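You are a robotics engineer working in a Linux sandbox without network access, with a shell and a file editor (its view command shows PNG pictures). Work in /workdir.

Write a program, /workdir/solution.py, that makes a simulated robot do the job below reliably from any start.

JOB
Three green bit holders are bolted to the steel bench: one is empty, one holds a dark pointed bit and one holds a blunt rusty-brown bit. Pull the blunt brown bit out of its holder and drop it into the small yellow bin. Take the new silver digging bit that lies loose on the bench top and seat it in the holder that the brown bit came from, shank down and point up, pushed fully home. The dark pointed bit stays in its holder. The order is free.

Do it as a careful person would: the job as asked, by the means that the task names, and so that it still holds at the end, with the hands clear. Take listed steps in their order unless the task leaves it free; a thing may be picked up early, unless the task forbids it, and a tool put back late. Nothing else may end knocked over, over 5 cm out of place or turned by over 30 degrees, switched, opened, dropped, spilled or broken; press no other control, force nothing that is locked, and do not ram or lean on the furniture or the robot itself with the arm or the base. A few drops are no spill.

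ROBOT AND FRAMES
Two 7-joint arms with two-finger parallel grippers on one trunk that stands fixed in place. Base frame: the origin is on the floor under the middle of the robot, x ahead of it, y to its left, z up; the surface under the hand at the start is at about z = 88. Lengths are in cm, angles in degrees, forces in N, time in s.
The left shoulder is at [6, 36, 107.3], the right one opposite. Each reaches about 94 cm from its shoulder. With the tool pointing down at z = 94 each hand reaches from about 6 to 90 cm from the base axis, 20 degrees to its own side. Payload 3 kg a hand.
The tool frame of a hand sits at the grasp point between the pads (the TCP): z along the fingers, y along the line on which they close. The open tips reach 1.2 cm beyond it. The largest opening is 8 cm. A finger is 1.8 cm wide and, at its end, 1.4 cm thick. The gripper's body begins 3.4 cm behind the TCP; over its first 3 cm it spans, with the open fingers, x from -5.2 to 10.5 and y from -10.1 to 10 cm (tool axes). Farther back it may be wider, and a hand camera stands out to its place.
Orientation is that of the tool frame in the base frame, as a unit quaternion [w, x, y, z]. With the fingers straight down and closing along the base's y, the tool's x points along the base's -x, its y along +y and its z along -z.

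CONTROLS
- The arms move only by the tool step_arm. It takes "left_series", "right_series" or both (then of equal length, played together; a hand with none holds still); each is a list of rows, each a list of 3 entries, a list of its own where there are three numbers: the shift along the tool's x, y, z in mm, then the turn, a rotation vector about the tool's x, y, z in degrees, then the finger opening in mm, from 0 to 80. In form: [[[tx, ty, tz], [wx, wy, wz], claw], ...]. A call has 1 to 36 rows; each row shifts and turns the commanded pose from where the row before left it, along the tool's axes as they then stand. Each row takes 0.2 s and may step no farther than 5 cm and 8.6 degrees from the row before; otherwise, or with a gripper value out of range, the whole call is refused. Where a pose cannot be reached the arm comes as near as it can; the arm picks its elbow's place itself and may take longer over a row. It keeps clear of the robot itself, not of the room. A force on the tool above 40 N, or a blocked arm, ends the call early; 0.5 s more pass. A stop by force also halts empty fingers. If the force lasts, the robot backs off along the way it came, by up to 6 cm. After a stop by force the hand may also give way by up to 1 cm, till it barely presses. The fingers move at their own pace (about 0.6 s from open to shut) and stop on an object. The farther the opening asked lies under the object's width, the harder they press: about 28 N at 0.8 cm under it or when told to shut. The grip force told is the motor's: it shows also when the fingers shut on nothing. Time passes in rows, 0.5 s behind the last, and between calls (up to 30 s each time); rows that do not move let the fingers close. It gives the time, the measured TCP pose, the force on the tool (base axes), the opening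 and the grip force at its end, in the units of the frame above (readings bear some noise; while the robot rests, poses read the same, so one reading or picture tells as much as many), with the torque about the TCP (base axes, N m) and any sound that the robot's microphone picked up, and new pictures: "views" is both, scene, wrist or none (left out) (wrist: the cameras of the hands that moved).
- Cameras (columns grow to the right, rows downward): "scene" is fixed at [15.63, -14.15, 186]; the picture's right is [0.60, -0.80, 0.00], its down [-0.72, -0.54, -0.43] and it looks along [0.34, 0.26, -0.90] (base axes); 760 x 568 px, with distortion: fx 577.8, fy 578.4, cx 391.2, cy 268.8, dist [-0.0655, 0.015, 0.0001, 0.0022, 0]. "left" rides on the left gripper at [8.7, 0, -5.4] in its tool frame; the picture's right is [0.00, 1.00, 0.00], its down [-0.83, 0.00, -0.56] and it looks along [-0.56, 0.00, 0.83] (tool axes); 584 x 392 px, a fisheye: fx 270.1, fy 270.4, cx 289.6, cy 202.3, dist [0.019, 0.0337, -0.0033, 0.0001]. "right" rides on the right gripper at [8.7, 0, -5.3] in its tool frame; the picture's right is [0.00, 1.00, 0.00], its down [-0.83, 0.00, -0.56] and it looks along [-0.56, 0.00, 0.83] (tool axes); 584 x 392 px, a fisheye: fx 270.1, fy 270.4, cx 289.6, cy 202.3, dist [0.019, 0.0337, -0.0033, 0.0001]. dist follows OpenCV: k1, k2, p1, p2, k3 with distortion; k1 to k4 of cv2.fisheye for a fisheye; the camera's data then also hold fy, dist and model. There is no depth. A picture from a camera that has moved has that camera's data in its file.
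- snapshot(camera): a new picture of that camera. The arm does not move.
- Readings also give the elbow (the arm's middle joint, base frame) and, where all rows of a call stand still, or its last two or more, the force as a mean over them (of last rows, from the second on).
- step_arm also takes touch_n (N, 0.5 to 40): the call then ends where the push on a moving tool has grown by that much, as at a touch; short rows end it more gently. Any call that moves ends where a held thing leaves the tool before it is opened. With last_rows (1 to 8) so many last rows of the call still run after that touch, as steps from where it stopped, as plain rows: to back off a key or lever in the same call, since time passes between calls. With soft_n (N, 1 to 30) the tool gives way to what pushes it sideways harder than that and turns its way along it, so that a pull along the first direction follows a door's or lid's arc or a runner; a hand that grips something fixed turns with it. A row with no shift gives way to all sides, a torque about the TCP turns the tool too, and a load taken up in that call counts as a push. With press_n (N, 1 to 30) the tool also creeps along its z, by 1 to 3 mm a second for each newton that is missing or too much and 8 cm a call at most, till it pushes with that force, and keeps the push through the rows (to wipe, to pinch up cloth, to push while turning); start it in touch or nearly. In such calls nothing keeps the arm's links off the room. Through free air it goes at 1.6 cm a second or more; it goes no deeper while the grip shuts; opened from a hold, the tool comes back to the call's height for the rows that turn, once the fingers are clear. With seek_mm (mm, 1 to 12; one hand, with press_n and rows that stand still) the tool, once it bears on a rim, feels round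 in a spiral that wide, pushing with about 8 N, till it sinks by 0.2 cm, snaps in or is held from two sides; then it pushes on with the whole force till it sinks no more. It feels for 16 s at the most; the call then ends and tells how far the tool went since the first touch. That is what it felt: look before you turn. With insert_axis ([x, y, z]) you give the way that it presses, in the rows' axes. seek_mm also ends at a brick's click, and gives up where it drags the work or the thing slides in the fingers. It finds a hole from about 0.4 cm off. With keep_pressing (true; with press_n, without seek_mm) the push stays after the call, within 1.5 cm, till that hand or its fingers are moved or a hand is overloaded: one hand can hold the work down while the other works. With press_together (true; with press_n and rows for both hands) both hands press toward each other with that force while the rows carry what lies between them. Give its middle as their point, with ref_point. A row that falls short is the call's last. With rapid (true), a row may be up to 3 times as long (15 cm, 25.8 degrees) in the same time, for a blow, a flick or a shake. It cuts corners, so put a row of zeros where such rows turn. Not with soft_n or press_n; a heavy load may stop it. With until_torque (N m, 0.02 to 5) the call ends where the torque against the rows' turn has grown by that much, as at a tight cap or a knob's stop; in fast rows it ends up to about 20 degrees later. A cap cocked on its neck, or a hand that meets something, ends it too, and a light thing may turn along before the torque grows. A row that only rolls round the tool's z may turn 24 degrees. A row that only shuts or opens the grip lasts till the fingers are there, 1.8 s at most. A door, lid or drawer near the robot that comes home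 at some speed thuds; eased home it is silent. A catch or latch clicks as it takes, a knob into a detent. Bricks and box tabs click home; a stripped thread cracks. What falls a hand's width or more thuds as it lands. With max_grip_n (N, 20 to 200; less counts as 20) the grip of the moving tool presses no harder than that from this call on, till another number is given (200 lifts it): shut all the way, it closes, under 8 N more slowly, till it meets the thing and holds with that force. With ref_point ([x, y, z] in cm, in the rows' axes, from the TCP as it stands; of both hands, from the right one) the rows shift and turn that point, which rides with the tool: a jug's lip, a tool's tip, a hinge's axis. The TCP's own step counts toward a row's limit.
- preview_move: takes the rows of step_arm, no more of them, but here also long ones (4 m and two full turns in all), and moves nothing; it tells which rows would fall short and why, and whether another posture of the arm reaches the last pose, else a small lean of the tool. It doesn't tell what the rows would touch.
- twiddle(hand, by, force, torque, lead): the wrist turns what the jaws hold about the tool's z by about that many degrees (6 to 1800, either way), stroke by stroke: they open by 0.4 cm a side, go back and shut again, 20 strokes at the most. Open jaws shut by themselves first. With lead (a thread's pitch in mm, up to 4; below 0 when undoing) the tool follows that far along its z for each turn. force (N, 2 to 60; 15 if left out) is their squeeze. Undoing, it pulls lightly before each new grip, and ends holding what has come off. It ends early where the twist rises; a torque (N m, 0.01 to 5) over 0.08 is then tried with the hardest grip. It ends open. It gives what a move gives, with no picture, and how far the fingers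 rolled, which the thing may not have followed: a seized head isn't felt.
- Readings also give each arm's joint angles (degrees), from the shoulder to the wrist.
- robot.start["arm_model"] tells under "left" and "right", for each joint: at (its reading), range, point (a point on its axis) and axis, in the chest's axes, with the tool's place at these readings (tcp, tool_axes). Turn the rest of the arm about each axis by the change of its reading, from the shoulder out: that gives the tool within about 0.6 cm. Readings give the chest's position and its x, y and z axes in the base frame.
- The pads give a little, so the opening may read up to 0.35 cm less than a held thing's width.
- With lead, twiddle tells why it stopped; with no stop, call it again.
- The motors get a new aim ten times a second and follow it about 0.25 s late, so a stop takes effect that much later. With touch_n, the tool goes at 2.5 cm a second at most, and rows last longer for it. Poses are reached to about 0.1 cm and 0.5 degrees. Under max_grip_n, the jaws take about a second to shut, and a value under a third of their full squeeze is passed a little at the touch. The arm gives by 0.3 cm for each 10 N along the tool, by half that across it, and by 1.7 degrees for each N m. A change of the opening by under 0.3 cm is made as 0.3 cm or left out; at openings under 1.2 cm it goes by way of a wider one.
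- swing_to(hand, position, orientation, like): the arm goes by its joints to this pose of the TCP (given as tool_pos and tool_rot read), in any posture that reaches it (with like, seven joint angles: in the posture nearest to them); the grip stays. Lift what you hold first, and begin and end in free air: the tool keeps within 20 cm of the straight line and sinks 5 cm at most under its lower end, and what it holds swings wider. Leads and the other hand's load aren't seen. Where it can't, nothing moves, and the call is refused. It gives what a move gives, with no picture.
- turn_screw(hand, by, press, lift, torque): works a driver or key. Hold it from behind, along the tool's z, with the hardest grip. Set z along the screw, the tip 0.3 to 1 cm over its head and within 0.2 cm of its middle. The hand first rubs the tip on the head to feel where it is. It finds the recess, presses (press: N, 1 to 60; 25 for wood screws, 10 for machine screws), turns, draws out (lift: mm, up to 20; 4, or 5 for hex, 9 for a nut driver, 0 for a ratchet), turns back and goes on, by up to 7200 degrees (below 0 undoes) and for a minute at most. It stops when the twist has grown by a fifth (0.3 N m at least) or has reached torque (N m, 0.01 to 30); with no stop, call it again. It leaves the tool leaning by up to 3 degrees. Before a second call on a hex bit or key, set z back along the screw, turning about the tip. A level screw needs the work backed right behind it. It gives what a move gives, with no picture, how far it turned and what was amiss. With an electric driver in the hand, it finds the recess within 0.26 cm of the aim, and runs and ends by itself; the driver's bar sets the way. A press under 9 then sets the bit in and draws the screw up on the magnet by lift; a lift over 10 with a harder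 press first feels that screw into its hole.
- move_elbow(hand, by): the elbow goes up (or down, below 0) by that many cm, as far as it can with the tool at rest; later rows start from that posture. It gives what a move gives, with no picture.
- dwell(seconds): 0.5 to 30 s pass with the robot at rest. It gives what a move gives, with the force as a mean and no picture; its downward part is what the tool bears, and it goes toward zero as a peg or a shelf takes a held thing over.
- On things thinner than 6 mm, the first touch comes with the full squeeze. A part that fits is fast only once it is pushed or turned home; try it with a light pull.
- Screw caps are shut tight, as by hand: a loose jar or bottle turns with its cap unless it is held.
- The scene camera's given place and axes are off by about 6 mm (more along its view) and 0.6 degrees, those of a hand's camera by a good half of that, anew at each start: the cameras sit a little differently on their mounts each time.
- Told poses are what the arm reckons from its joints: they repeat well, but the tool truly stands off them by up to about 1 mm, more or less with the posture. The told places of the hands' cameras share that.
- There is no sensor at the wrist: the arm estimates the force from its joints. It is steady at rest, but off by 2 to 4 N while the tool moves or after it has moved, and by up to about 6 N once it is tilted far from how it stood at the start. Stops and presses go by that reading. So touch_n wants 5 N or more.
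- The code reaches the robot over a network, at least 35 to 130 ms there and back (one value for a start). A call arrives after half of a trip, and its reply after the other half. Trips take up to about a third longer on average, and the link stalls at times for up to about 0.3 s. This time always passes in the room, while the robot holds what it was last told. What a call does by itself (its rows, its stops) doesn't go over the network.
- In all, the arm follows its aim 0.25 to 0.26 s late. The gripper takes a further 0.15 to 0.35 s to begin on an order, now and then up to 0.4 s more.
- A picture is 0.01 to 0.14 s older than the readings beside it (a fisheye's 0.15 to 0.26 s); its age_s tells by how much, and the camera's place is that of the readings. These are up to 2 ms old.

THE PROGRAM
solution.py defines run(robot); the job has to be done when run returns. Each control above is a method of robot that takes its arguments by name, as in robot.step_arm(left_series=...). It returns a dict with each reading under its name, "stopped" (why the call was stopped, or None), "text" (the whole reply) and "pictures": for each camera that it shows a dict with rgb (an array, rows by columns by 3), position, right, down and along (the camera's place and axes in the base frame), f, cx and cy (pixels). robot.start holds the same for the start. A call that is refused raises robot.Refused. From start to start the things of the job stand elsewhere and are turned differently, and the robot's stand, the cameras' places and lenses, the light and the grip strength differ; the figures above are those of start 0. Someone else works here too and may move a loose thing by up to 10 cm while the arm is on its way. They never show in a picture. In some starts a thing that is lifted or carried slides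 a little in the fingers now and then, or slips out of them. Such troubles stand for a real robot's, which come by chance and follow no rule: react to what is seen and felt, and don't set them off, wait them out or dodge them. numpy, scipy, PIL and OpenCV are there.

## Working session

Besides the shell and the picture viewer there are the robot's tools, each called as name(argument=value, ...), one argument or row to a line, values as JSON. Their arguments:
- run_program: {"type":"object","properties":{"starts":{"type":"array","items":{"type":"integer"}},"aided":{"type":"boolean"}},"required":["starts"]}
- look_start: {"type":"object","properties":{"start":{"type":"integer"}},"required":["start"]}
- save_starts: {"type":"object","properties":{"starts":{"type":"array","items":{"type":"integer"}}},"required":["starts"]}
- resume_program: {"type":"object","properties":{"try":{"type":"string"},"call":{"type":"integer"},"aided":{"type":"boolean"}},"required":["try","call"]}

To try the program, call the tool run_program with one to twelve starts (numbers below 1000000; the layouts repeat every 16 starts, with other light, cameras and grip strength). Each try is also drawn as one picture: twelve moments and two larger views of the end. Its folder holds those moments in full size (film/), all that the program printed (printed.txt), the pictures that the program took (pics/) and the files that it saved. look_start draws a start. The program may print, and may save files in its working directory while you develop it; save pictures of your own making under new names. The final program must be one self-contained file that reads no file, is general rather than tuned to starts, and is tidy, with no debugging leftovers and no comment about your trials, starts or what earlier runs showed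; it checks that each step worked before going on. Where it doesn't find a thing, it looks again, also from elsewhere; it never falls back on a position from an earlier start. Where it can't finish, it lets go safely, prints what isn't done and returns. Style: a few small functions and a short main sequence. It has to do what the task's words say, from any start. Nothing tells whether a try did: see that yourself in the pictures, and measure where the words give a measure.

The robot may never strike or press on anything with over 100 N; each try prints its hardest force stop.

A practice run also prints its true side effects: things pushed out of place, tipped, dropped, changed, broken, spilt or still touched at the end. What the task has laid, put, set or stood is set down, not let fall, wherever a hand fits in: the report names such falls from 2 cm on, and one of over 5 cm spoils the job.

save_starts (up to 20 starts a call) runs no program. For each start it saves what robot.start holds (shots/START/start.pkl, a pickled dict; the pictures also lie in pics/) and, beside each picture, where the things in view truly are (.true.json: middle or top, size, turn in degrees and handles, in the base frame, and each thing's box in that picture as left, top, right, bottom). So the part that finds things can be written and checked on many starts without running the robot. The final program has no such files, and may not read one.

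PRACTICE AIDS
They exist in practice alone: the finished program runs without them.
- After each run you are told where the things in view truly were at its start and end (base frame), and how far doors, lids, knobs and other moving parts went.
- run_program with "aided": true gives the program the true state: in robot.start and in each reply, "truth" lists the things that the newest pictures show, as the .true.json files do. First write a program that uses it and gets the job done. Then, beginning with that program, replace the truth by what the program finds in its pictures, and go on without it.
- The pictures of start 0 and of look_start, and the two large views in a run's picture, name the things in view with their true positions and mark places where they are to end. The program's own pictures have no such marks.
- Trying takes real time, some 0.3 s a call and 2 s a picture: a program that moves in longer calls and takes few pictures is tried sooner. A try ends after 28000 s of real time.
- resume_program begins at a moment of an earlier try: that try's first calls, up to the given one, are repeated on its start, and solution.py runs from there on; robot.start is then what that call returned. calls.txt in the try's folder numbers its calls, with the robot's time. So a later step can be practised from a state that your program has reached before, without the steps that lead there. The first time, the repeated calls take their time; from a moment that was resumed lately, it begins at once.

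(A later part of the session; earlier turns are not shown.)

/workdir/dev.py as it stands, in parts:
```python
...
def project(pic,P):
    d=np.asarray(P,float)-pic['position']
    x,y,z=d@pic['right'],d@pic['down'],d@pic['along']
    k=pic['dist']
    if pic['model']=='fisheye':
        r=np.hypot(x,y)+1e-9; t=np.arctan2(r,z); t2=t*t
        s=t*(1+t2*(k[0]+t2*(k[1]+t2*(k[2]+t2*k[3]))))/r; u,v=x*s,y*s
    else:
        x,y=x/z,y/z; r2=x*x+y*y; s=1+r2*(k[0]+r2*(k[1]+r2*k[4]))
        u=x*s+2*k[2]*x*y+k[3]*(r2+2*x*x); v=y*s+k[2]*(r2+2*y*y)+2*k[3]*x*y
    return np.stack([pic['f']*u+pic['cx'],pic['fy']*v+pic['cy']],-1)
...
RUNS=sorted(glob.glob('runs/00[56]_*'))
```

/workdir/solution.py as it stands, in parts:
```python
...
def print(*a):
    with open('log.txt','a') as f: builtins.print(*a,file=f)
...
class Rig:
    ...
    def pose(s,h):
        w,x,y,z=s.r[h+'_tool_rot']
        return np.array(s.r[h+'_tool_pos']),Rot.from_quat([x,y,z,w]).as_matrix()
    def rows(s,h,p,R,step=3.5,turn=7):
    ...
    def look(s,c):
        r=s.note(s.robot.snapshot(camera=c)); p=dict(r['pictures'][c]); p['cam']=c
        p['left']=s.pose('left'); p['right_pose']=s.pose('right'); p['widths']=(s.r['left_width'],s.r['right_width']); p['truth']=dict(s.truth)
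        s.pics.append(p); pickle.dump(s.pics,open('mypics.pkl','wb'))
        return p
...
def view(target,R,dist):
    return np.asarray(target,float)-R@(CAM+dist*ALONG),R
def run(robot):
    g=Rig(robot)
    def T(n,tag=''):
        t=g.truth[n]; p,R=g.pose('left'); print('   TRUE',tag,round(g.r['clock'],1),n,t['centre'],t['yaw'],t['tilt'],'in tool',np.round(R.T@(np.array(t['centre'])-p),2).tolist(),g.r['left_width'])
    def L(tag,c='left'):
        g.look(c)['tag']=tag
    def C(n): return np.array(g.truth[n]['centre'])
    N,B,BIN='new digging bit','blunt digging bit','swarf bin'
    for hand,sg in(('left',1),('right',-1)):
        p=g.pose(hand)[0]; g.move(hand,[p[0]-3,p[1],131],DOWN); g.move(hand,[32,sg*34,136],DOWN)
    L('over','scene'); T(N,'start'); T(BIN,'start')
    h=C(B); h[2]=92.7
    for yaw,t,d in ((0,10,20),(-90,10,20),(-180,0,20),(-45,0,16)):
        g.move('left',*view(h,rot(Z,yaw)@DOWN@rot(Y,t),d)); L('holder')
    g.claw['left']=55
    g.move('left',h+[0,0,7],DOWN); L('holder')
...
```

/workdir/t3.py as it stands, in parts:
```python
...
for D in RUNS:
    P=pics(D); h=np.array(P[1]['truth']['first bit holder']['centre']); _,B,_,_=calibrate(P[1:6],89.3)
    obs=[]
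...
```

```bash
cd /workdir; cat > main.py <<'E'
"""Drop the blunt brown bit into the yellow bin and seat the new silver bit in its holder.

The left hand does the work. Lengths are in cm and angles in degrees, in the base frame.
"""
from collections import namedtuple

import cv2
import numpy as np
from scipy import ndimage
from scipy.optimize import least_squares
from scipy.spatial.transform import Rotation

X, Y, Z = np.eye(3)
BENCH_Z = 88.0
TRAVEL_Z = BENCH_Z + 17
PARK_Z = BENCH_Z + 48
SHOULDER = np.array([6.0, 36.0, 107.3])
CAMERA_AT, CAMERA_ALONG = np.array([8.7, 0, -5.4]), np.array([-0.56, 0, 0.83])
ATTEMPTS = 6

# Sizes of the things; heights count from the bench top.
BOLT_HEIGHT, HOLDER_HEIGHT, BIN_HEIGHT = 1.33, 4.7, 7.5
LYING_HEIGHT = 1.6  # of the collar's middle of a lying bit
HOME_HEIGHT = 5.3  # of the collar's middle of the new bit once it is home
HALF_LENGTH = 4.1  # of the new bit, whose collar is in its middle

# Ranges of hue and saturation.
COLOURS = {"green": (90, 128, 0.42, 1), "brown": (13, 27, 0.36, 0.66),
           "yellow": (35, 50, 0.66, 1), "grey": (0, 360, 0, 0.2)}

# A profile lists (length, radius) from the shank's end to the tip, with the collar at 0.
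Kind = namedtuple("Kind", "name colour profile grip_at")
OLD = Kind("brown bit", "brown", np.array([
    (-4.05, 0), (-4.05, 0.97), (-0.3, 0.97), (-0.3, 1.75), (0.28, 1.75), (0.95, 1.3),
    (1.95, 0.95), (1.95, 0)]), 1.0)
NEW = Kind("silver bit", "grey", np.array([
    (-4.05, 0), (-4.05, 0.95), (-0.15, 0.95), (-0.15, 1.76), (0.32, 1.76), (0.72, 1.19),
    (2.9, 0.79), (2.9, 0.45), (4.05, 0)]), 0.0)

Bit = namedtuple("Bit", "centre axis score")  # the collar's middle and the way to the tip
Site = namedtuple("Site", "mouth bench heading overview")  # heading: across the holders' row


class Setback(Exception):
    """A step did not work out."""


# ---------------------------------------------------------------- geometry

def unit(v):
    return v / np.linalg.norm(v, axis=-1, keepdims=True)


def turn(axis, degrees):
    return Rotation.from_rotvec(axis * degrees, degrees=True).as_matrix()


def azimuth(v):
    return np.degrees(np.arctan2(v[1], v[0]))


def at_height(point, z):
    return np.array([point[0], point[1], z])


def apart(a, b):
    return np.hypot(a[0] - b[0], a[1] - b[1])


def tool(heading, lean=0):
    """Fingers down, camera on the side of `heading`; `lean` swings the fingers that way."""
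    return turn(Z, heading) @ turn(X, 180) @ turn(Y, lean)


def twist(position, heading):
    """How far a heading turns the left wrist from the middle of its range."""
    return (heading - azimuth(position - SHOULDER) - 130 + 180) % 360 - 180


# ---------------------------------------------------------------- cameras

def project(pic, points):
    d, k = points - pic["position"], pic["dist"]
    x, y, z = d @ pic["right"], d @ pic["down"], d @ pic["along"]
    if pic["model"] == "fisheye":
        r = np.hypot(x, y) + 1e-9
        angle = np.arctan2(r, z)
        gain = angle * np.polyval([*k[::-1], 1], angle ** 2) / r
        u, v = x * gain, y * gain
    else:
        x, y = x / z, y / z
        r2 = x * x + y * y
        gain = np.polyval([k[4], k[1], k[0], 1], r2) + 2 * (k[2] * y + k[3] * x)
        u, v = x * gain + k[3] * r2, y * gain + k[2] * r2
    return np.stack([pic["f"] * u + pic["cx"], pic["fy"] * v + pic["cy"]], -1)


def sample(image, pixels):
    return cv2.remap(np.float32(image), np.float32(pixels), None, cv2.INTER_LINEAR)


def level_grid(z, middle=(65, 5), half=45, pitch=0.2):
    """Points of a level square; by default it covers the left hand's reach."""
    span = np.arange(-half, half, pitch)
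    x, y = np.meshgrid(middle[0] + span, middle[1] + span)
    return np.dstack([x, y, np.full_like(x, z)])


def remounted(pic, mount):
    """The picture with its camera shifted and turned along the camera's own axes."""
    axes = np.array([pic["right"], pic["down"], pic["along"]])
    right, down, along = Rotation.from_rotvec(mount[3:]).as_matrix().T @ axes
    return dict(pic, position=pic["position"] + mount[:3] @ axes,
                right=right, down=down, along=along)


def coloured(pic, colour, points):
    """Which of the points show this colour, once the picture's colour cast is taken out."""
    rgb = cv2.GaussianBlur(np.float32(pic["rgb"]), (0, 0), 0.7) + 1
    high = rgb.max(2)
    grey = rgb[(high > 50) & (high < 240) & (rgb.min(2) > 0.72 * high)]
    if len(grey):
        rgb /= np.median(grey / grey.mean(1, keepdims=True), axis=0)
    hue, saturation, value = cv2.split(cv2.cvtColor(rgb, cv2.COLOR_RGB2HSV))
    h0, h1, s0, s1 = COLOURS[colour]
    mask = (hue >= h0) & (hue <= h1) & (saturation >= s0) & (saturation <= s1)
    mask &= value > (0.5 if colour == "grey" else 0.15) * np.percentile(value, 65)
    return sample(mask, project(pic, points)) > 0.5


def blobs(mask, least):
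    """The connected parts of a mask with at least that many cells, largest first."""
    labels, _ = ndimage.label(mask)
    sizes = np.bincount(labels.ravel())[1:]
    return [labels == i + 1 for i in np.argsort(-sizes) if sizes[i] >= least]


def hull(mask):
    corners = cv2.convexHull(cv2.findNonZero(np.uint8(mask)))
    return cv2.fillConvexPoly(np.zeros(mask.shape, np.uint8), corners, 1) > 0


def edge_field(rgb):
    """Edge directions as doubled-angle vectors, about as long for faint edges as for hard."""
    image = cv2.GaussianBlur(np.log(np.float32(rgb) + 30), (0, 0), 0.9)
    field = ((cv2.Sobel(image, -1, 1, 0) + 1j * cv2.Sobel(image, -1, 0, 1)) ** 2).mean(2) / 64
    field /= -np.sqrt((abs(field) + 1e-5) * (ndimage.maximum_filter(abs(field), 5) + 1.5e-4))
    return np.dstack([field.real, field.imag])


def doubled(directions):
    x, y = np.moveaxis(unit(directions), -1, 0)
    return np.stack([x * x - y * y, 2 * x * y], -1)


# ---------------------------------------------------------------- finding things

def find_holder(pic):
    """The mouth of the green holder that has something brown in it, or None."""
    grid = level_grid(BENCH_Z + HOLDER_HEIGHT + 1)
    green = coloured(pic, "green", grid)
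    for blob in blobs(coloured(pic, "brown", grid), 80):
        around = ndimage.binary_dilation(blob, iterations=6) & ~blob
        if green[around].mean() > 0.35:
            return grid[blob].mean(0) - Z
    return None


def find_bin(pic):
    """The middle of the yellow thing with the bin's footprint, or None."""
    floor, rim = level_grid(BENCH_Z + 1), level_grid(BENCH_Z + BIN_HEIGHT - 1)
    for low in blobs(coloured(pic, "yellow", floor), 1500):
        for high in blobs(coloured(pic, "yellow", rim), 1500):
            footprint = np.float32(floor[hull(low) & hull(high)][:, :2])
            if len(footprint) > 2600:
                middle, sides, _ = cv2.minAreaRect(footprint)
                if 9 < min(sides) < 13 and 12 < max(sides) < 17:
                    return at_height(middle, BENCH_Z)
    return None


def find_bolts(pic, mouth):
    """The bolt heads on the green plates round a holder."""
    grid = level_grid(BENCH_Z + BOLT_HEIGHT, mouth, 16, 0.05)
    green, grey = coloured(pic, "green", grid), coloured(pic, "grey", grid)
    return np.array([grid[blob].mean(0)
                     for blob in blobs(ndimage.binary_fill_holes(green) & ~green, 200)
                     if grey[blob].mean() > 0.4 and np.ptp(grid[blob], axis=0).max() < 2])


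def calibrate(pics, mouth):
    """The hand camera's mounting error and the bench's height, from several views of bolts."""
    bolts, views = np.zeros((0, 3)), []
    for pic in pics:
        seen = find_bolts(pic, mouth)
        if len(seen) < 2:
            continue
        gaps = (bolts[None] - seen[:, None]).reshape(-1, 3)
        gap = max(gaps, default=0, key=lambda g: np.sum(np.linalg.norm(gaps - g, axis=1) < 0.5)
                  - np.linalg.norm(g))
        fresh = (np.linalg.norm(bolts - (seen + gap)[:, None], axis=2) > 0.9).all(1)
        bolts = np.vstack([bolts, seen[fresh] + gap])
        which = np.linalg.norm(bolts - (seen + gap)[:, None], axis=2).argmin(1)
        views.append((pic, which, project(pic, seen)))
    if len(views) < len(pics) - 1:
        raise Setback("the holders' bolts were not seen")

    def misfit(x):
        heads = np.c_[x[7:].reshape(-1, 2), np.full(len(bolts), x[6] + BOLT_HEIGHT)]
        errors = [(project(remounted(pic, x[:6]), heads[which]) - pixels).ravel()
                  for pic, which, pixels in views]
        return np.concatenate(errors + [x[:3] / 0.35, x[3:6] / 0.006])

    x = least_squares(misfit, np.r_[np.zeros(6), BENCH_Z, bolts[:, :2].ravel()],
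                      loss="soft_l1", x_scale="jac").x
    return x[:6], x[6]


def outline(profile, eye):
    """Points and directions of a bit's visible edges; x is its axis, the eye is at [x, y, 0]."""
    points, directions = [], []
    for before, (s, r), after in zip(profile, profile[1:], profile[2:]):
        u, v = unit((s, r) - before), unit(after - (s, r))
        if u[0] * v[1] < u[1] * v[0]:  # a crease that runs round the bit
            angle = np.arange(0, 2 * np.pi, 0.15 / r)
            out = np.c_[0 * angle, np.cos(angle), np.sin(angle)]
            facing = np.maximum(*[(out @ eye - r) * w[0] - (eye[0] - s) * w[1] for w in (u, v)])
            points.append(s * X + r * out[facing > 0])
            directions.append(np.cross(X, out[facing > 0]))
        cos = (r + (eye[0] - s) * v[1] / v[0]) / eye[1] if v[0] else 1
        for side in (1, -1) if abs(cos) < 1 else ():  # the two flanks of a cone
            out = cos * Y + side * np.sqrt(1 - cos ** 2) * Z
            along = np.arange(0.07, np.linalg.norm(after - (s, r)), 0.15)[:, None]
            points.append(s * X + r * out + along * (v[0] * X + v[1] * out))
            directions.append(np.ones_like(along) * (v[0] * X + v[1] * out))
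    points, directions = np.vstack(points), np.vstack(directions)
    sight = points[:, None] + unit(eye - points)[:, None] * np.arange(0.1, 6, 0.1)[:, None]
    inside = np.hypot(sight[..., 1], sight[..., 2]) < np.interp(sight[..., 0], *profile.T) - 0.02
    return points[~inside.any(1)], directions[~inside.any(1)]


def edge_match(pic, field, profile, centres, axes):
    """How well a bit's outline lies on the picture's edges, for many poses near the first."""
    sides = unit(np.cross(axes, pic["position"] - centres))
    frames = np.stack([axes, np.cross(sides, axes), sides], 1)
    points, directions = outline(profile, frames[0] @ (pic["position"] - centres[0]))
    pixels = project(pic, centres[:, None] + points @ frames)
    onward = project(pic, centres[:, None] + (points + 0.01 * directions) @ frames) - pixels
    return (sample(field, pixels) * doubled(onward)).sum(2).mean(1)


def fit_bit(pics, profile, centre, axis, shift, lean):
    """The pose near a guess that fits the pictures best; shift and lean say how near."""
    rng, fields = np.random.default_rng(0), [edge_field(pic["rgb"]) for pic in pics]
    best = np.zeros((1, 6))
    for spread in (1, 0.5, 0.35, 0.25, 0.17, 0.12, 0.08, 0.05, 0.03):
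        x = np.vstack([best, rng.choice(best, 400) + spread * rng.normal(size=(400, 6))])
        centres, axes = centre + x[:, :3] * shift, unit(axis + x[:, 3:] * np.radians(lean))
        scores = 0
        for pic, field in zip(pics, fields):
            pixels = np.max(shift) * pic["f"] / np.linalg.norm(pic["position"] - centre)
            field = cv2.GaussianBlur(field, (0, 0), max(0.8, 0.25 * spread * pixels))
            scores += edge_match(pic, field, profile, centres, axes) / len(pics)
        order = np.argsort(0.01 * scores.max() * (x * x).sum(1) - scores)
        best = x[order[:20]]
    return Bit(centres[order[0]], axes[order[0]], scores[order[0]])


def fit_standing(pics, kind, site):
    """The bit that stands in the holder, or None."""
    bit = max((fit_bit(pics, kind.profile[2:], site.mouth + up * Z, Z, 0.6, 1.5)
               for up in (0.6, 1.8, 3)), key=lambda bit: bit.score)
    head = level_grid(bit.centre[2] + 1, bit.centre, 0.8)
    if (bit.score > 0.25 and apart(bit.centre, site.mouth) < 1
            and coloured(pics[-1], kind.colour, head).mean() > 0.5):
        return bit
    return None


def lying_guesses(pic, kind, grid):
    """The few places on a grid that look most like a lying bit, best first."""
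    field = cv2.GaussianBlur(edge_field(sample(pic["rgb"], project(pic, grid))), (0, 0), 0.8)
    points, directions = outline(kind.profile, 100 * Y)
    axes, scores = [turn(Z, angle) @ X for angle in range(0, 360, 8)], []
    for axis in axes:
        frame = np.array([axis, Z, np.cross(axis, Z)])[:, :2]
        columns, rows = np.rint(points @ frame / 0.2).astype(int).T + 25
        stencil = np.zeros((51, 51, 2), np.float32)
        stencil[rows, columns] = doubled(directions @ frame) / len(points)
        scores.append(sum(cv2.filter2D(field[..., i], -1, stencil[..., i]) for i in (0, 1)))
    top = np.max(scores, 0) * cv2.blur(np.float32(coloured(pic, kind.colour, grid)), (9, 9))
    peaks = np.argwhere((top == ndimage.maximum_filter(top, 15)) & (top > 0.08))
    return sorted((Bit(grid[i, j], axes[np.argmax([s[i, j] for s in scores])], top[i, j])
                   for i, j in peaks), key=lambda bit: -bit.score)[:4]


def changed_places(pic, earlier, kind):
    """Places where something of a bit's size and colour has turned up since a picture."""
    grid = level_grid(BENCH_Z + 2.5)
    now, then = (np.log(sample(p["rgb"], project(p, grid)) + 30) for p in (pic, earlier))
    change = cv2.GaussianBlur(now - then, (0, 0), 1)
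    change = abs(change - np.median(change[change.any(2)], axis=0)).max(2)
    colour = coloured(pic, kind.colour, grid)
    return [grid[blob & colour].mean(0)
            for blob in blobs(cv2.GaussianBlur(change, (0, 0), 2) > 0.08, 120)
            if blob.sum() < 1500 and colour[blob].mean() > 0.2]


def free_spot(pic, site):
    """The barest place of the bench top within easy reach."""
    grid = level_grid(site.bench)
    bare = ndimage.median_filter(coloured(pic, "grey", grid), 5) & (grid[..., 0] > site.mouth[0])
    room = ndimage.distance_transform_edt(bare) * (apart(np.moveaxis(grid, 2, 0), SHOULDER) < 72)
    return grid[np.unravel_index(room.argmax(), room.shape)]


# ---------------------------------------------------------------- the arm

class Arm:
    def __init__(self, robot, side):
        self.robot, self.side, self.reading = robot, side, robot.start
        self.claw, self.holding, self.mount = 60, False, np.zeros(6)

    @property
    def position(self):
        return np.array(self.reading[self.side + "_tool_pos"])

    @property
    def rotation(self):
        return Rotation.from_quat(np.roll(self.reading[self.side + "_tool_rot"], -1)).as_matrix()

    def play(self, rows, **options):
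        """Run rows of (shift, turn); True if they were stopped early."""
        series = [[list(shift), list(spin), self.claw] for shift, spin in np.array(rows).tolist()]
        for first in range(0, len(series), 36):
            options[self.side + "_series"] = series[first:first + 36]
            self.reading = self.robot.step_arm(**options)
            if self.holding and self.reading[self.side + "_width"] < 1.2:
                self.holding = False
                raise Setback("the bit is not in the fingers")
            if self.reading["stopped"]:
                return True
        return False

    def move(self, position, rotation=None, speed=16, **options):
        """Go straight to a pose; with touch_n, True if it ended at a touch."""
        start, way = self.rotation, position - self.position
        spin = Rotation.from_matrix(np.eye(3) if rotation is None else start.T @ rotation)
        spin = spin.as_rotvec(degrees=True)
        count = int(max(np.linalg.norm(way) / (0.2 * speed), np.linalg.norm(spin) / 8)) + 1
        stopped = self.play([(10 * way @ start @ turn(spin, i / count) / count, spin / count)
                             for i in range(count)], **options)
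        if not options and (stopped or np.linalg.norm(position - self.position) > 2):
            raise Setback(self.reading["stopped"] or "a place is out of reach")
        return stopped

    def travel(self, position, rotation):
        """Go to a pose by way of the travel height, turning within the wrist's range."""
        if self.position[2] < TRAVEL_Z - 1:
            self.move(at_height(self.position, TRAVEL_Z))
        above = at_height(position, max(position[2], TRAVEL_Z))
        heading = azimuth(self.rotation[:, 1]) + 90
        by = twist(above, azimuth(rotation[:, 1]) + 90) - twist(self.position, heading)
        if abs(by) > 120:
            self.move((self.position + above) / 2, tool(heading + by / 2))
        self.move(above, rotation)
        if position[2] < TRAVEL_Z:
            self.move(position, rotation)

    def hold_still(self, rows=1, **options):
        return self.play(np.zeros((rows, 2, 3)), **options)

    def grasp(self):
        self.claw, self.holding = 0, True
        self.hold_still(2)

    def release(self):
        self.claw, self.holding = 55, False
        self.hold_still(2)

    def park(self):
        side = 1 if self.side == "left" else -1
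        self.travel(np.array([32, 34 * side, PARK_Z]), tool(180))

    def look(self, camera=None):
        """A picture, taken once the arm has come to rest."""
        self.reading = self.robot.dwell(seconds=0.5)
        pic = self.robot.snapshot(camera=camera or self.side)["pictures"][camera or self.side]
        return pic if camera else remounted(pic, self.mount)

    def look_at(self, point, heading, lean=0, distance=22):
        rotation = tool(heading, lean)
        self.travel(point - rotation @ (CAMERA_AT + distance * CAMERA_ALONG), rotation)
        return self.look()

    def surveys(self):
        """Pictures of the bench from one viewpoint after another."""
        yield self.look("scene")
        self.park()
        yield self.look("scene")
        for x, y in ((45, 15), (48, -2), (66, 0), (68, 22)):
            yield self.look_at(np.array([x, y, BENCH_Z]), 180, 15, 45)

    def search(self, finder, name):
        for pic in self.surveys():
            found = finder(pic)
            if found is not None:
                return found
        raise Setback(f"the {name} was not found")


# ---------------------------------------------------------------- the steps

def measure_site(arm):
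    """Find the brown bit's holder and calibrate the hand camera on its bolts."""
    arm.park()
    overview = arm.look("scene")
    mouth = arm.search(find_holder, "holder with the brown bit")
    arm.mount = np.zeros(6)
    pics = [arm.look_at(mouth, *view) for view in
            ((180, 30, 28), (180, 0, 17), (90, 15, 21), (0, 20, 25), (0, 0, 17))]
    arm.mount, bench = calibrate(pics, mouth)
    pics = [remounted(pic, arm.mount) for pic in pics]
    grid = level_grid(bench + 1, mouth, 24)
    row = np.linalg.eigh(np.cov(grid[coloured(pics[0], "green", grid)].T))[1][:, -1]
    mouth = find_holder(pics[0])
    if mouth is not None:
        site = Site(at_height(mouth, bench + HOLDER_HEIGHT), bench, azimuth(row) % 180 - 90, overview)
        bit = fit_standing(pics, OLD, site)
        if bit:
            return site._replace(mouth=at_height(bit.centre, site.mouth[2]))
    raise Setback("the brown bit was not seen from close by")


def look_in_holder(arm, kind, site):
    pics = [arm.look_at(site.mouth + 2 * Z, site.heading + by, 0, 17) for by in (0, 90)]
    return fit_standing(pics, kind, site)


def look_at_loose(arm, kind, place, site):
    """The pose of a loose bit at about that place, or None."""
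    pics = [arm.look_at(place, 90, 0, 25)]
    arm.move(arm.position + 6 * X)
    pics.append(arm.look())
    grid = level_grid(site.bench + LYING_HEIGHT, place, 12)
    guesses = [bit[:2] for bit in lying_guesses(pics[0], kind, grid)]
    guesses += [(place, axis) for axis in [Z, -Z] + [turn(Z, a) @ X for a in range(0, 360, 30)]]
    bit = max((fit_bit(pics, kind.profile, *guess, 1.0, 14) for guess in guesses),
              key=lambda bit: bit.score)
    bit = fit_bit(pics, kind.profile, bit.centre, bit.axis, 0.4, 6)
    body = level_grid(bit.centre[2], bit.centre, 0.8)
    return bit if bit.score > 0.22 and coloured(pics[0], kind.colour, body).mean() > 0.5 else None


def find_loose(arm, kind, site):
    """Look for a loose bit all over the bench and confirm it from close by."""
    tried = [site.mouth]
    for pic in arm.surveys():
        guesses = lying_guesses(pic, kind, level_grid(site.bench + LYING_HEIGHT))
        places = [bit.centre for bit in guesses if bit.score > 0.16]
        if np.allclose(pic["position"], site.overview["position"]):
            places += changed_places(pic, site.overview, kind)
        for place in places:
            if (apart(place, SHOULDER) < 82 and place[0] > site.mouth[0] - 6
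                    and min(apart(place, other) for other in tried) > 3):
                tried.append(place)
                bit = look_at_loose(arm, kind, place, site)
                if bit:
                    return bit
    raise Setback(f"the {kind.name} was not found")


def grip_point(kind, bit, site):
    """On the bit's axis, with the palm clear of the bit and the tips clear of the bench."""
    point = bit.centre + kind.grip_at * bit.axis
    top = bit.centre[2] + (kind.profile[:, 0] * bit.axis[2]).max()
    return at_height(point, max(point[2], top - 3.2, site.bench + LYING_HEIGHT))


def grip_rotations(kind, bit, site):
    """Ways to take a loose bit, best first: camera on the side of the tip, square to the axis."""
    dip = -np.degrees(np.arcsin(bit.axis[2]))
    heading = azimuth(bit.axis) if abs(dip) < 70 else site.heading
    ways = [(heading, -dip)] if kind is NEW and 5 < dip < 25 else []
    ways += [(heading + by, 0) for by in (0, 180, 30, 210, -30, 150)]
    return [tool(*way) for way in ways if abs(twist(bit.centre, way[0])) < 152]


def pick_up(arm, kind, site):
    """Lift a loose bit; gives its pose in the tool's frame."""
    bit = find_loose(arm, kind, site)
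    for rotation in grip_rotations(kind, bit, site):
        arm.travel(grip_point(kind, bit, site) + 11 * Z, rotation)
        pics = [arm.look()]
        if arm.move(grip_point(kind, bit, site) + 4 * Z, rotation, touch_n=9):
            continue
        pics.append(arm.look())
        if fit_bit(pics[1:], kind.profile, bit.centre, bit.axis, 0.2, 3).score < 0.18:
            raise Setback(f"the {kind.name} is no longer where it was seen")
        bit = fit_bit(pics, kind.profile, bit.centre, bit.axis, 0.2, 3)
        point = grip_point(kind, bit, site)
        arm.move(point, rotation, touch_n=9)
        if arm.position[2] < point[2] + 0.6:
            arm.grasp()
            held = Bit((bit.centre - arm.position) @ rotation * [1, 0, 1],
                       unit(bit.axis @ rotation * [1, 0, 1]), bit.score)
            arm.move(arm.position + 4 * Z, speed=8)
            return held
    raise Setback(f"the hand has no room round the {kind.name}")


def set_down(arm, site):
    """Lay the held bit on a bare part of the bench."""
    spot = free_spot(arm.look("scene"), site)
    arm.travel(spot + 10 * Z, tool(azimuth(spot - SHOULDER) + 40))
    arm.move(spot + (LYING_HEIGHT - 0.2) * Z, speed=2, touch_n=6)
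    arm.release()


def pull_out(arm, site):
    head = site.mouth + 1.6 * Z
    arm.travel(head + 6 * Z, tool(site.heading))
    if arm.move(head, tool(site.heading), touch_n=10) and arm.position[2] > head[2] + 0.5:
        raise Setback("the fingers did not get round the brown bit")
    arm.grasp()
    arm.move(head + 4.5 * Z, speed=2.5)


def hover_over_bin(arm, place):
    """Follow the bin till the hand is over it, leaning out if it is far; gives the last view."""
    for _ in range(ATTEMPTS):
        lean = np.interp(apart(place, SHOULDER), (72, 85, 92), (0, 32, 58))
        rotation = tool(azimuth(place - SHOULDER), lean)
        arm.travel(at_height(place - 2 * rotation[:, 2], TRAVEL_Z + 1), rotation)
        pic = arm.look()
        seen = find_bin(pic)
        if seen is not None and apart(seen, place) < 1.5:
            return seen, pic
        place = arm.search(find_bin, "yellow bin") if seen is None else seen
    raise Setback("the hand did not get over the bin")


def lies_in_bin(arm, place):
    place, pic = hover_over_bin(arm, place)
    grid = level_grid(BENCH_Z + 3, place, 10)
    inside = ndimage.binary_erosion(hull(coloured(pic, "yellow", grid)), iterations=2)
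    return bool(blobs(coloured(pic, "brown", grid) & inside, 70))


def discard_old_bit(arm, site, again):
    place = arm.search(find_bin, "yellow bin")
    if again and lies_in_bin(arm, place):
        return
    if not again or look_in_holder(arm, OLD, site):
        pull_out(arm, site)
    else:
        pick_up(arm, OLD, site)
    place, _ = hover_over_bin(arm, place)
    lowest_edge = arm.rotation[2] @ [-5.2, 0, -3.4]
    arm.move(at_height(place - 2 * arm.rotation[:, 2], site.bench + BIN_HEIGHT + 2.5 - lowest_edge),
             touch_n=10)
    arm.release()
    if not lies_in_bin(arm, place):
        raise Setback("the brown bit is not seen in the bin")


def aim_at_holder(arm, held, site, gap):
    """The tool's pose that holds the bit upright with its shank `gap` over the holder."""
    rotation = tool(site.heading, np.degrees(np.arctan2(held.axis[0], -held.axis[2])))
    rotation = Rotation.align_vectors([Z], [rotation @ held.axis])[0].as_matrix() @ rotation
    return site.mouth + (HALF_LENGTH + gap) * Z - rotation @ held.centre, rotation


def look_in_hand(arm, held):
    """The new bit's pose in the tool's frame; it may have slid since `held`."""
    pic, rotation = arm.look(), arm.rotation
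    centre, axis = arm.position + rotation @ held.centre, rotation @ held.axis
    bit = max((fit_bit([pic], NEW.profile, centre - slid * axis, axis, 0.5, 4)
               for slid in (0, 0.8, 1.6, 2.4)), key=lambda bit: bit.score)
    if bit.score < 0.25:
        raise Setback("the silver bit is not seen between the fingers")
    return Bit((bit.centre - arm.position) @ rotation, bit.axis @ rotation, bit.score)


def insert(arm, held, site):
    """Start the shank in the holder, far enough for the bit to stand there."""
    def depth():
        return site.mouth[2] + HALF_LENGTH - (arm.position + arm.rotation @ held.centre)[2]

    arm.travel(*aim_at_holder(arm, held, site, 4))
    for _ in range(3):
        for gap in (1.5, 0.6):
            held = look_in_hand(arm, held)
            arm.move(*aim_at_holder(arm, held, site, gap), speed=6)
        arm.move(*aim_at_holder(arm, held, site, -1.9), speed=1.5, touch_n=8)
        if depth() < 1:
            arm.hold_still(3, press_n=8, seek_mm=6, insert_axis=list(-held.axis))
        held = look_in_hand(arm, held)
        if depth() > 1:
            arm.release()
            return
    raise Setback("the shank did not enter the holder")


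def stand_new_bit(arm, site, again):
    if again and look_in_holder(arm, NEW, site):
        return
    held = pick_up(arm, NEW, site)
    if held.axis[0] < -0.15 or held.axis[2] > 0.12:
        raise Setback("the silver bit needs another grip")
    insert(arm, held, site)
    if not look_in_holder(arm, NEW, site):
        raise Setback("the silver bit is not seen in the holder")


def press_home(arm, site, again):
    """Push on the bit's tip with a fingertip, then check its height."""
    tip = at_height(site.mouth, site.bench + HOME_HEIGHT + HALF_LENGTH)
    rotation = tool(site.heading + 90)
    home = tip - rotation @ [0, 0.6, 1.2]
    arm.travel(home + 4 * Z, rotation)
    arm.claw = 0
    arm.hold_still()
    arm.move(home - 1.3 * Z, rotation, speed=0.7, touch_n=31)
    arm.move(home + 4 * Z)
    arm.release()
    bit = look_in_holder(arm, NEW, site)
    if not bit or bit.centre[2] > site.bench + HOME_HEIGHT + 0.25:
        raise Setback("the silver bit is not seen fully home")


def let_go(arm, site):
    if arm.holding:
        set_down(arm, site)
    arm.release()


def keep_trying(step, arm, site):
    for attempt in range(ATTEMPTS):
        try:
            if attempt:
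                let_go(arm, site)
            return step(arm, site, attempt > 0)
        except Setback as setback:
            if attempt == ATTEMPTS - 1:
                raise
            print(f"Trying again: {setback}.")


def run(robot):
    arm, other, site = Arm(robot, "left"), Arm(robot, "right"), None
    other.move(at_height(other.position, PARK_Z - 6))
    other.park()
    site = measure_site(arm)
    try:
        for step in (discard_old_bit, stand_new_bit, press_home):
            keep_trying(step, arm, site)
        print("Done.")
    except Setback as setback:
        print(f"Not done: {setback}.")
        let_go(arm, site)
    arm.park()
E
cat > hook.py <<'E'

# ---- development wrapper
import pickle as _pk, time as _tm
_LOG=open('log.txt','w'); _TR={}; _PICS=[]; _ST={}
np.set_printoptions(precision=2,suppress=True,linewidth=250,legacy='1.25')
def _log(*a): print(round(_ST.get('clock',0),1),*a,file=_LOG,flush=True)
def _true(kind):
    t=_TR.get({'n':'new digging bit','o':'blunt digging bit','b':'swarf bin'}[kind]); return t and (t['centre'],t['yaw'],t['tilt'])
class _Proxy:
    def __init__(s,r): s.r=r; s.start=r.start; s.Refused=r.Refused; s.note(r.start)
    def note(s,x):
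        _ST.update(x)
        for t in x.get('truth') or []: _TR[t['name']]=t
        return x
    def dwell(s,**k): return s.note(s.r.dwell(**k))
    def preview_move(s,**k): return s.r.preview_move(**k)
    def snapshot(s,camera):
        x=s.note(s.r.snapshot(camera=camera)); p=dict(x['pictures'][camera],cam=camera,truth=dict(_TR),clock=_ST['clock'],pos=_ST['left_tool_pos'],rot=_ST['left_tool_rot']); _PICS.append(p); _log('  pic',len(_PICS)-1,camera); return x
    def step_arm(s,**k):
        x=s.note(s.r.step_arm(**k)); h='left' if 'left_series' in k else 'right'
        _log('  step',h[0],len(k[h+'_series']),{a:b for a,b in k.items() if 'series' not in a},x[h+'_tool_pos'],'F',x[h+'_wrist_force'],'w',x[h+'_width'],'q',[round(q) for q in x[h+'_joint angles']],(x['stopped'] or '')[:110]); return x
def _short(v):
    if isinstance(v,Bit): return f'Bit({v.centre} {v.axis} {v.score:.2f})'
    if isinstance(v,Site): return f'Site({v.mouth} {v.bench:.2f} {v.heading:.1f})'
    if isinstance(v,dict): return 'pic'
    if isinstance(v,(tuple,list)): return '['+', '.join(_short(u) for u in v)+']'
    return str(v)
def _wrap(name,kinds):
    if name not in globals(): return
    f=globals()[name]
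    def g(*a,**k):
        try: v=f(*a,**k)
        except Setback as e: _log(name,'SETBACK',e); raise
        ks=kinds if kinds!='k' else ('n' if any(x is NEW for x in a) else 'o')
        extra=[_true(c) for c in ks] if _TR else []
        if name=='look_in_hand' and _TR: extra=['true in tool',(np.array(_true('n')[0])-a[0].position)@a[0].rotation,_true('n')[1:]]
        _log(name,_short(v),*extra); return v
    globals()[name]=g
for _n,_k in dict(find_holder='',find_bin='b',calibrate='',measure_site='o',fit_standing='k',lying_guesses='',changed_places='',look_at_loose='k',pick_up='k',look_in_hand='n',lies_in_bin='ob',free_spot='',insert='n',press_home='n',pull_out='',set_down='').items(): _wrap(_n,_k)
_run=run
def run(robot):
    try: _run(_Proxy(robot))
    finally: _pk.dump(_PICS,open('mypics.pkl','wb'))
E
cat main.py hook.py > solution.py
cat > t4.py <<'E'
from dev import RUNS,pics,load
from main import *
import time
np.set_printoptions(precision=2,suppress=True,linewidth=220,legacy='1.25')
for D in RUNS:
    P=pics(D); p=P[0]; t=P[1]['truth']; t0=time.time()
    g=lying_guesses(p,NEW,level_grid(89.6))
    b=find_bin(p)
    print(D[-3:],(find_holder(p)-t['first bit holder']['centre'])[:2],b if b is None else (b-t['swarf bin']['centre'])[:2],(g[0].centre-t['new digging bit']['centre'])[:2],round(azimuth(g[0].axis)),[round(x.score,2) for x in g],g[1].centre[:2],[round(x.score,2) for x in lying_guesses(p,OLD,level_grid(89.6))],np.array(changed_places(P[-1],p,NEW))[:,:2].round().tolist(),round(time.time()-t0,1))
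E
python t4.py
```

```text
rt1 [-0.09 -0.13] [-0.38  0.55] [-10.   65.9] 160 [0.15, 0.15, 0.15, 0.14] [26.8 -9.4] [0.12, 0.11, 0.1, 0.1] [[52.0, -19.0], [34.0, 2.0]] 1.7
t14 [-0.83 -0.22] [-0.42 -0.64] [10.6 55.9] 160 [0.15, 0.15, 0.15, 0.15] [48.  26.6] [0.11, 0.1, 0.09, 0.09] [[63.0, -15.0], [42.0, 7.0]] 1.6
rt2 [ 0.27 -0.14] [0.51 0.31] [55.8 37.7] 88 [0.16, 0.15, 0.15, 0.15] [ 26.  -13.8] [0.1, 0.09, 0.08] [[54.0, -9.0], [33.0, 12.0]] 1.7
rt3 [0.15 0.18] [ 0.24 -0.23] [50.8 59.3] 88 [0.17, 0.16, 0.16, 0.15] [109.8  47.8] [0.11, 0.1, 0.1, 0.09] [[57.0, -14.0], [39.0, 7.0]] 1.7
t10 [-0.  0.] [0.36 0.04] [-8.6 35.3] 88 [0.17, 0.16, 0.15, 0.15] [44.6 47.4] [0.11, 0.1, 0.1, 0.1] [[53.0, -19.0], [33.0, 3.0]] 1.6
t11 [-0.53  1.09] [-1.2  1.8] [  3.8 -27.5] 16 [0.15, 0.15, 0.15, 0.15] [ 76.  -35.4] [0.11, 0.11, 0.11, 0.09] [[52.0, -8.0], [33.0, 13.0]] 1.6
rt4 [-0.15 -0.55] [-0.21 -0.79] [ 0.6 -0.7] -88 [0.15, 0.14, 0.14, 0.14] [26.8 -4.4] [0.12, 0.1, 0.1, 0.1] [[52.0, -14.0], [33.0, 6.0]] 1.6
rt5 [1.35 1.92] [1.6 1.7] [-10.   50.5] 88 [0.17, 0.16, 0.15, 0.15] [46.2 27.8] [0.14, 0.14, 0.11, 0.08] [[54.0, -7.0], [35.0, 14.0]] 1.6
rt6 [ 0.26 -0.68] [-0.15 -0.25] [-10.   -4.7] 96 [0.16, 0.15, 0.15, 0.15] [ 78.6 -22.2] [0.1, 0.1, 0.09, 0.09] [[59.0, -14.0], [37.0, 6.0]] 1.6
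rt7 [ 1.43 -0.72] [ 2.12 -0.51] [-9.  14.5] 56 [0.16, 0.15, 0.15, 0.15] [ 32.  -39.6] [0.12, 0.11, 0.1, 0.09] [[60.0, -14.0], [96.0, 14.0], [40.0, 6.0]] 1.6
rt8 [ 0.28 -0.6 ] [ 0.26 -1.28] [ 44.  -19.5] 160 [0.16, 0.15, 0.14, 0.14] [ 36.2 -19.8] [0.1, 0.09, 0.09, 0.08] [[53.0, -14.0], [34.0, 6.0]] 1.6
rt9 [-0.91  0.04] [-1.11 -0.06] [ 3.4 51.1] -40 [0.15, 0.15, 0.15, 0.14] [54.  38.6] [0.11, 0.11, 0.1, 0.09] [[53.0, -14.0], [31.0, 8.0]] 1.6
```

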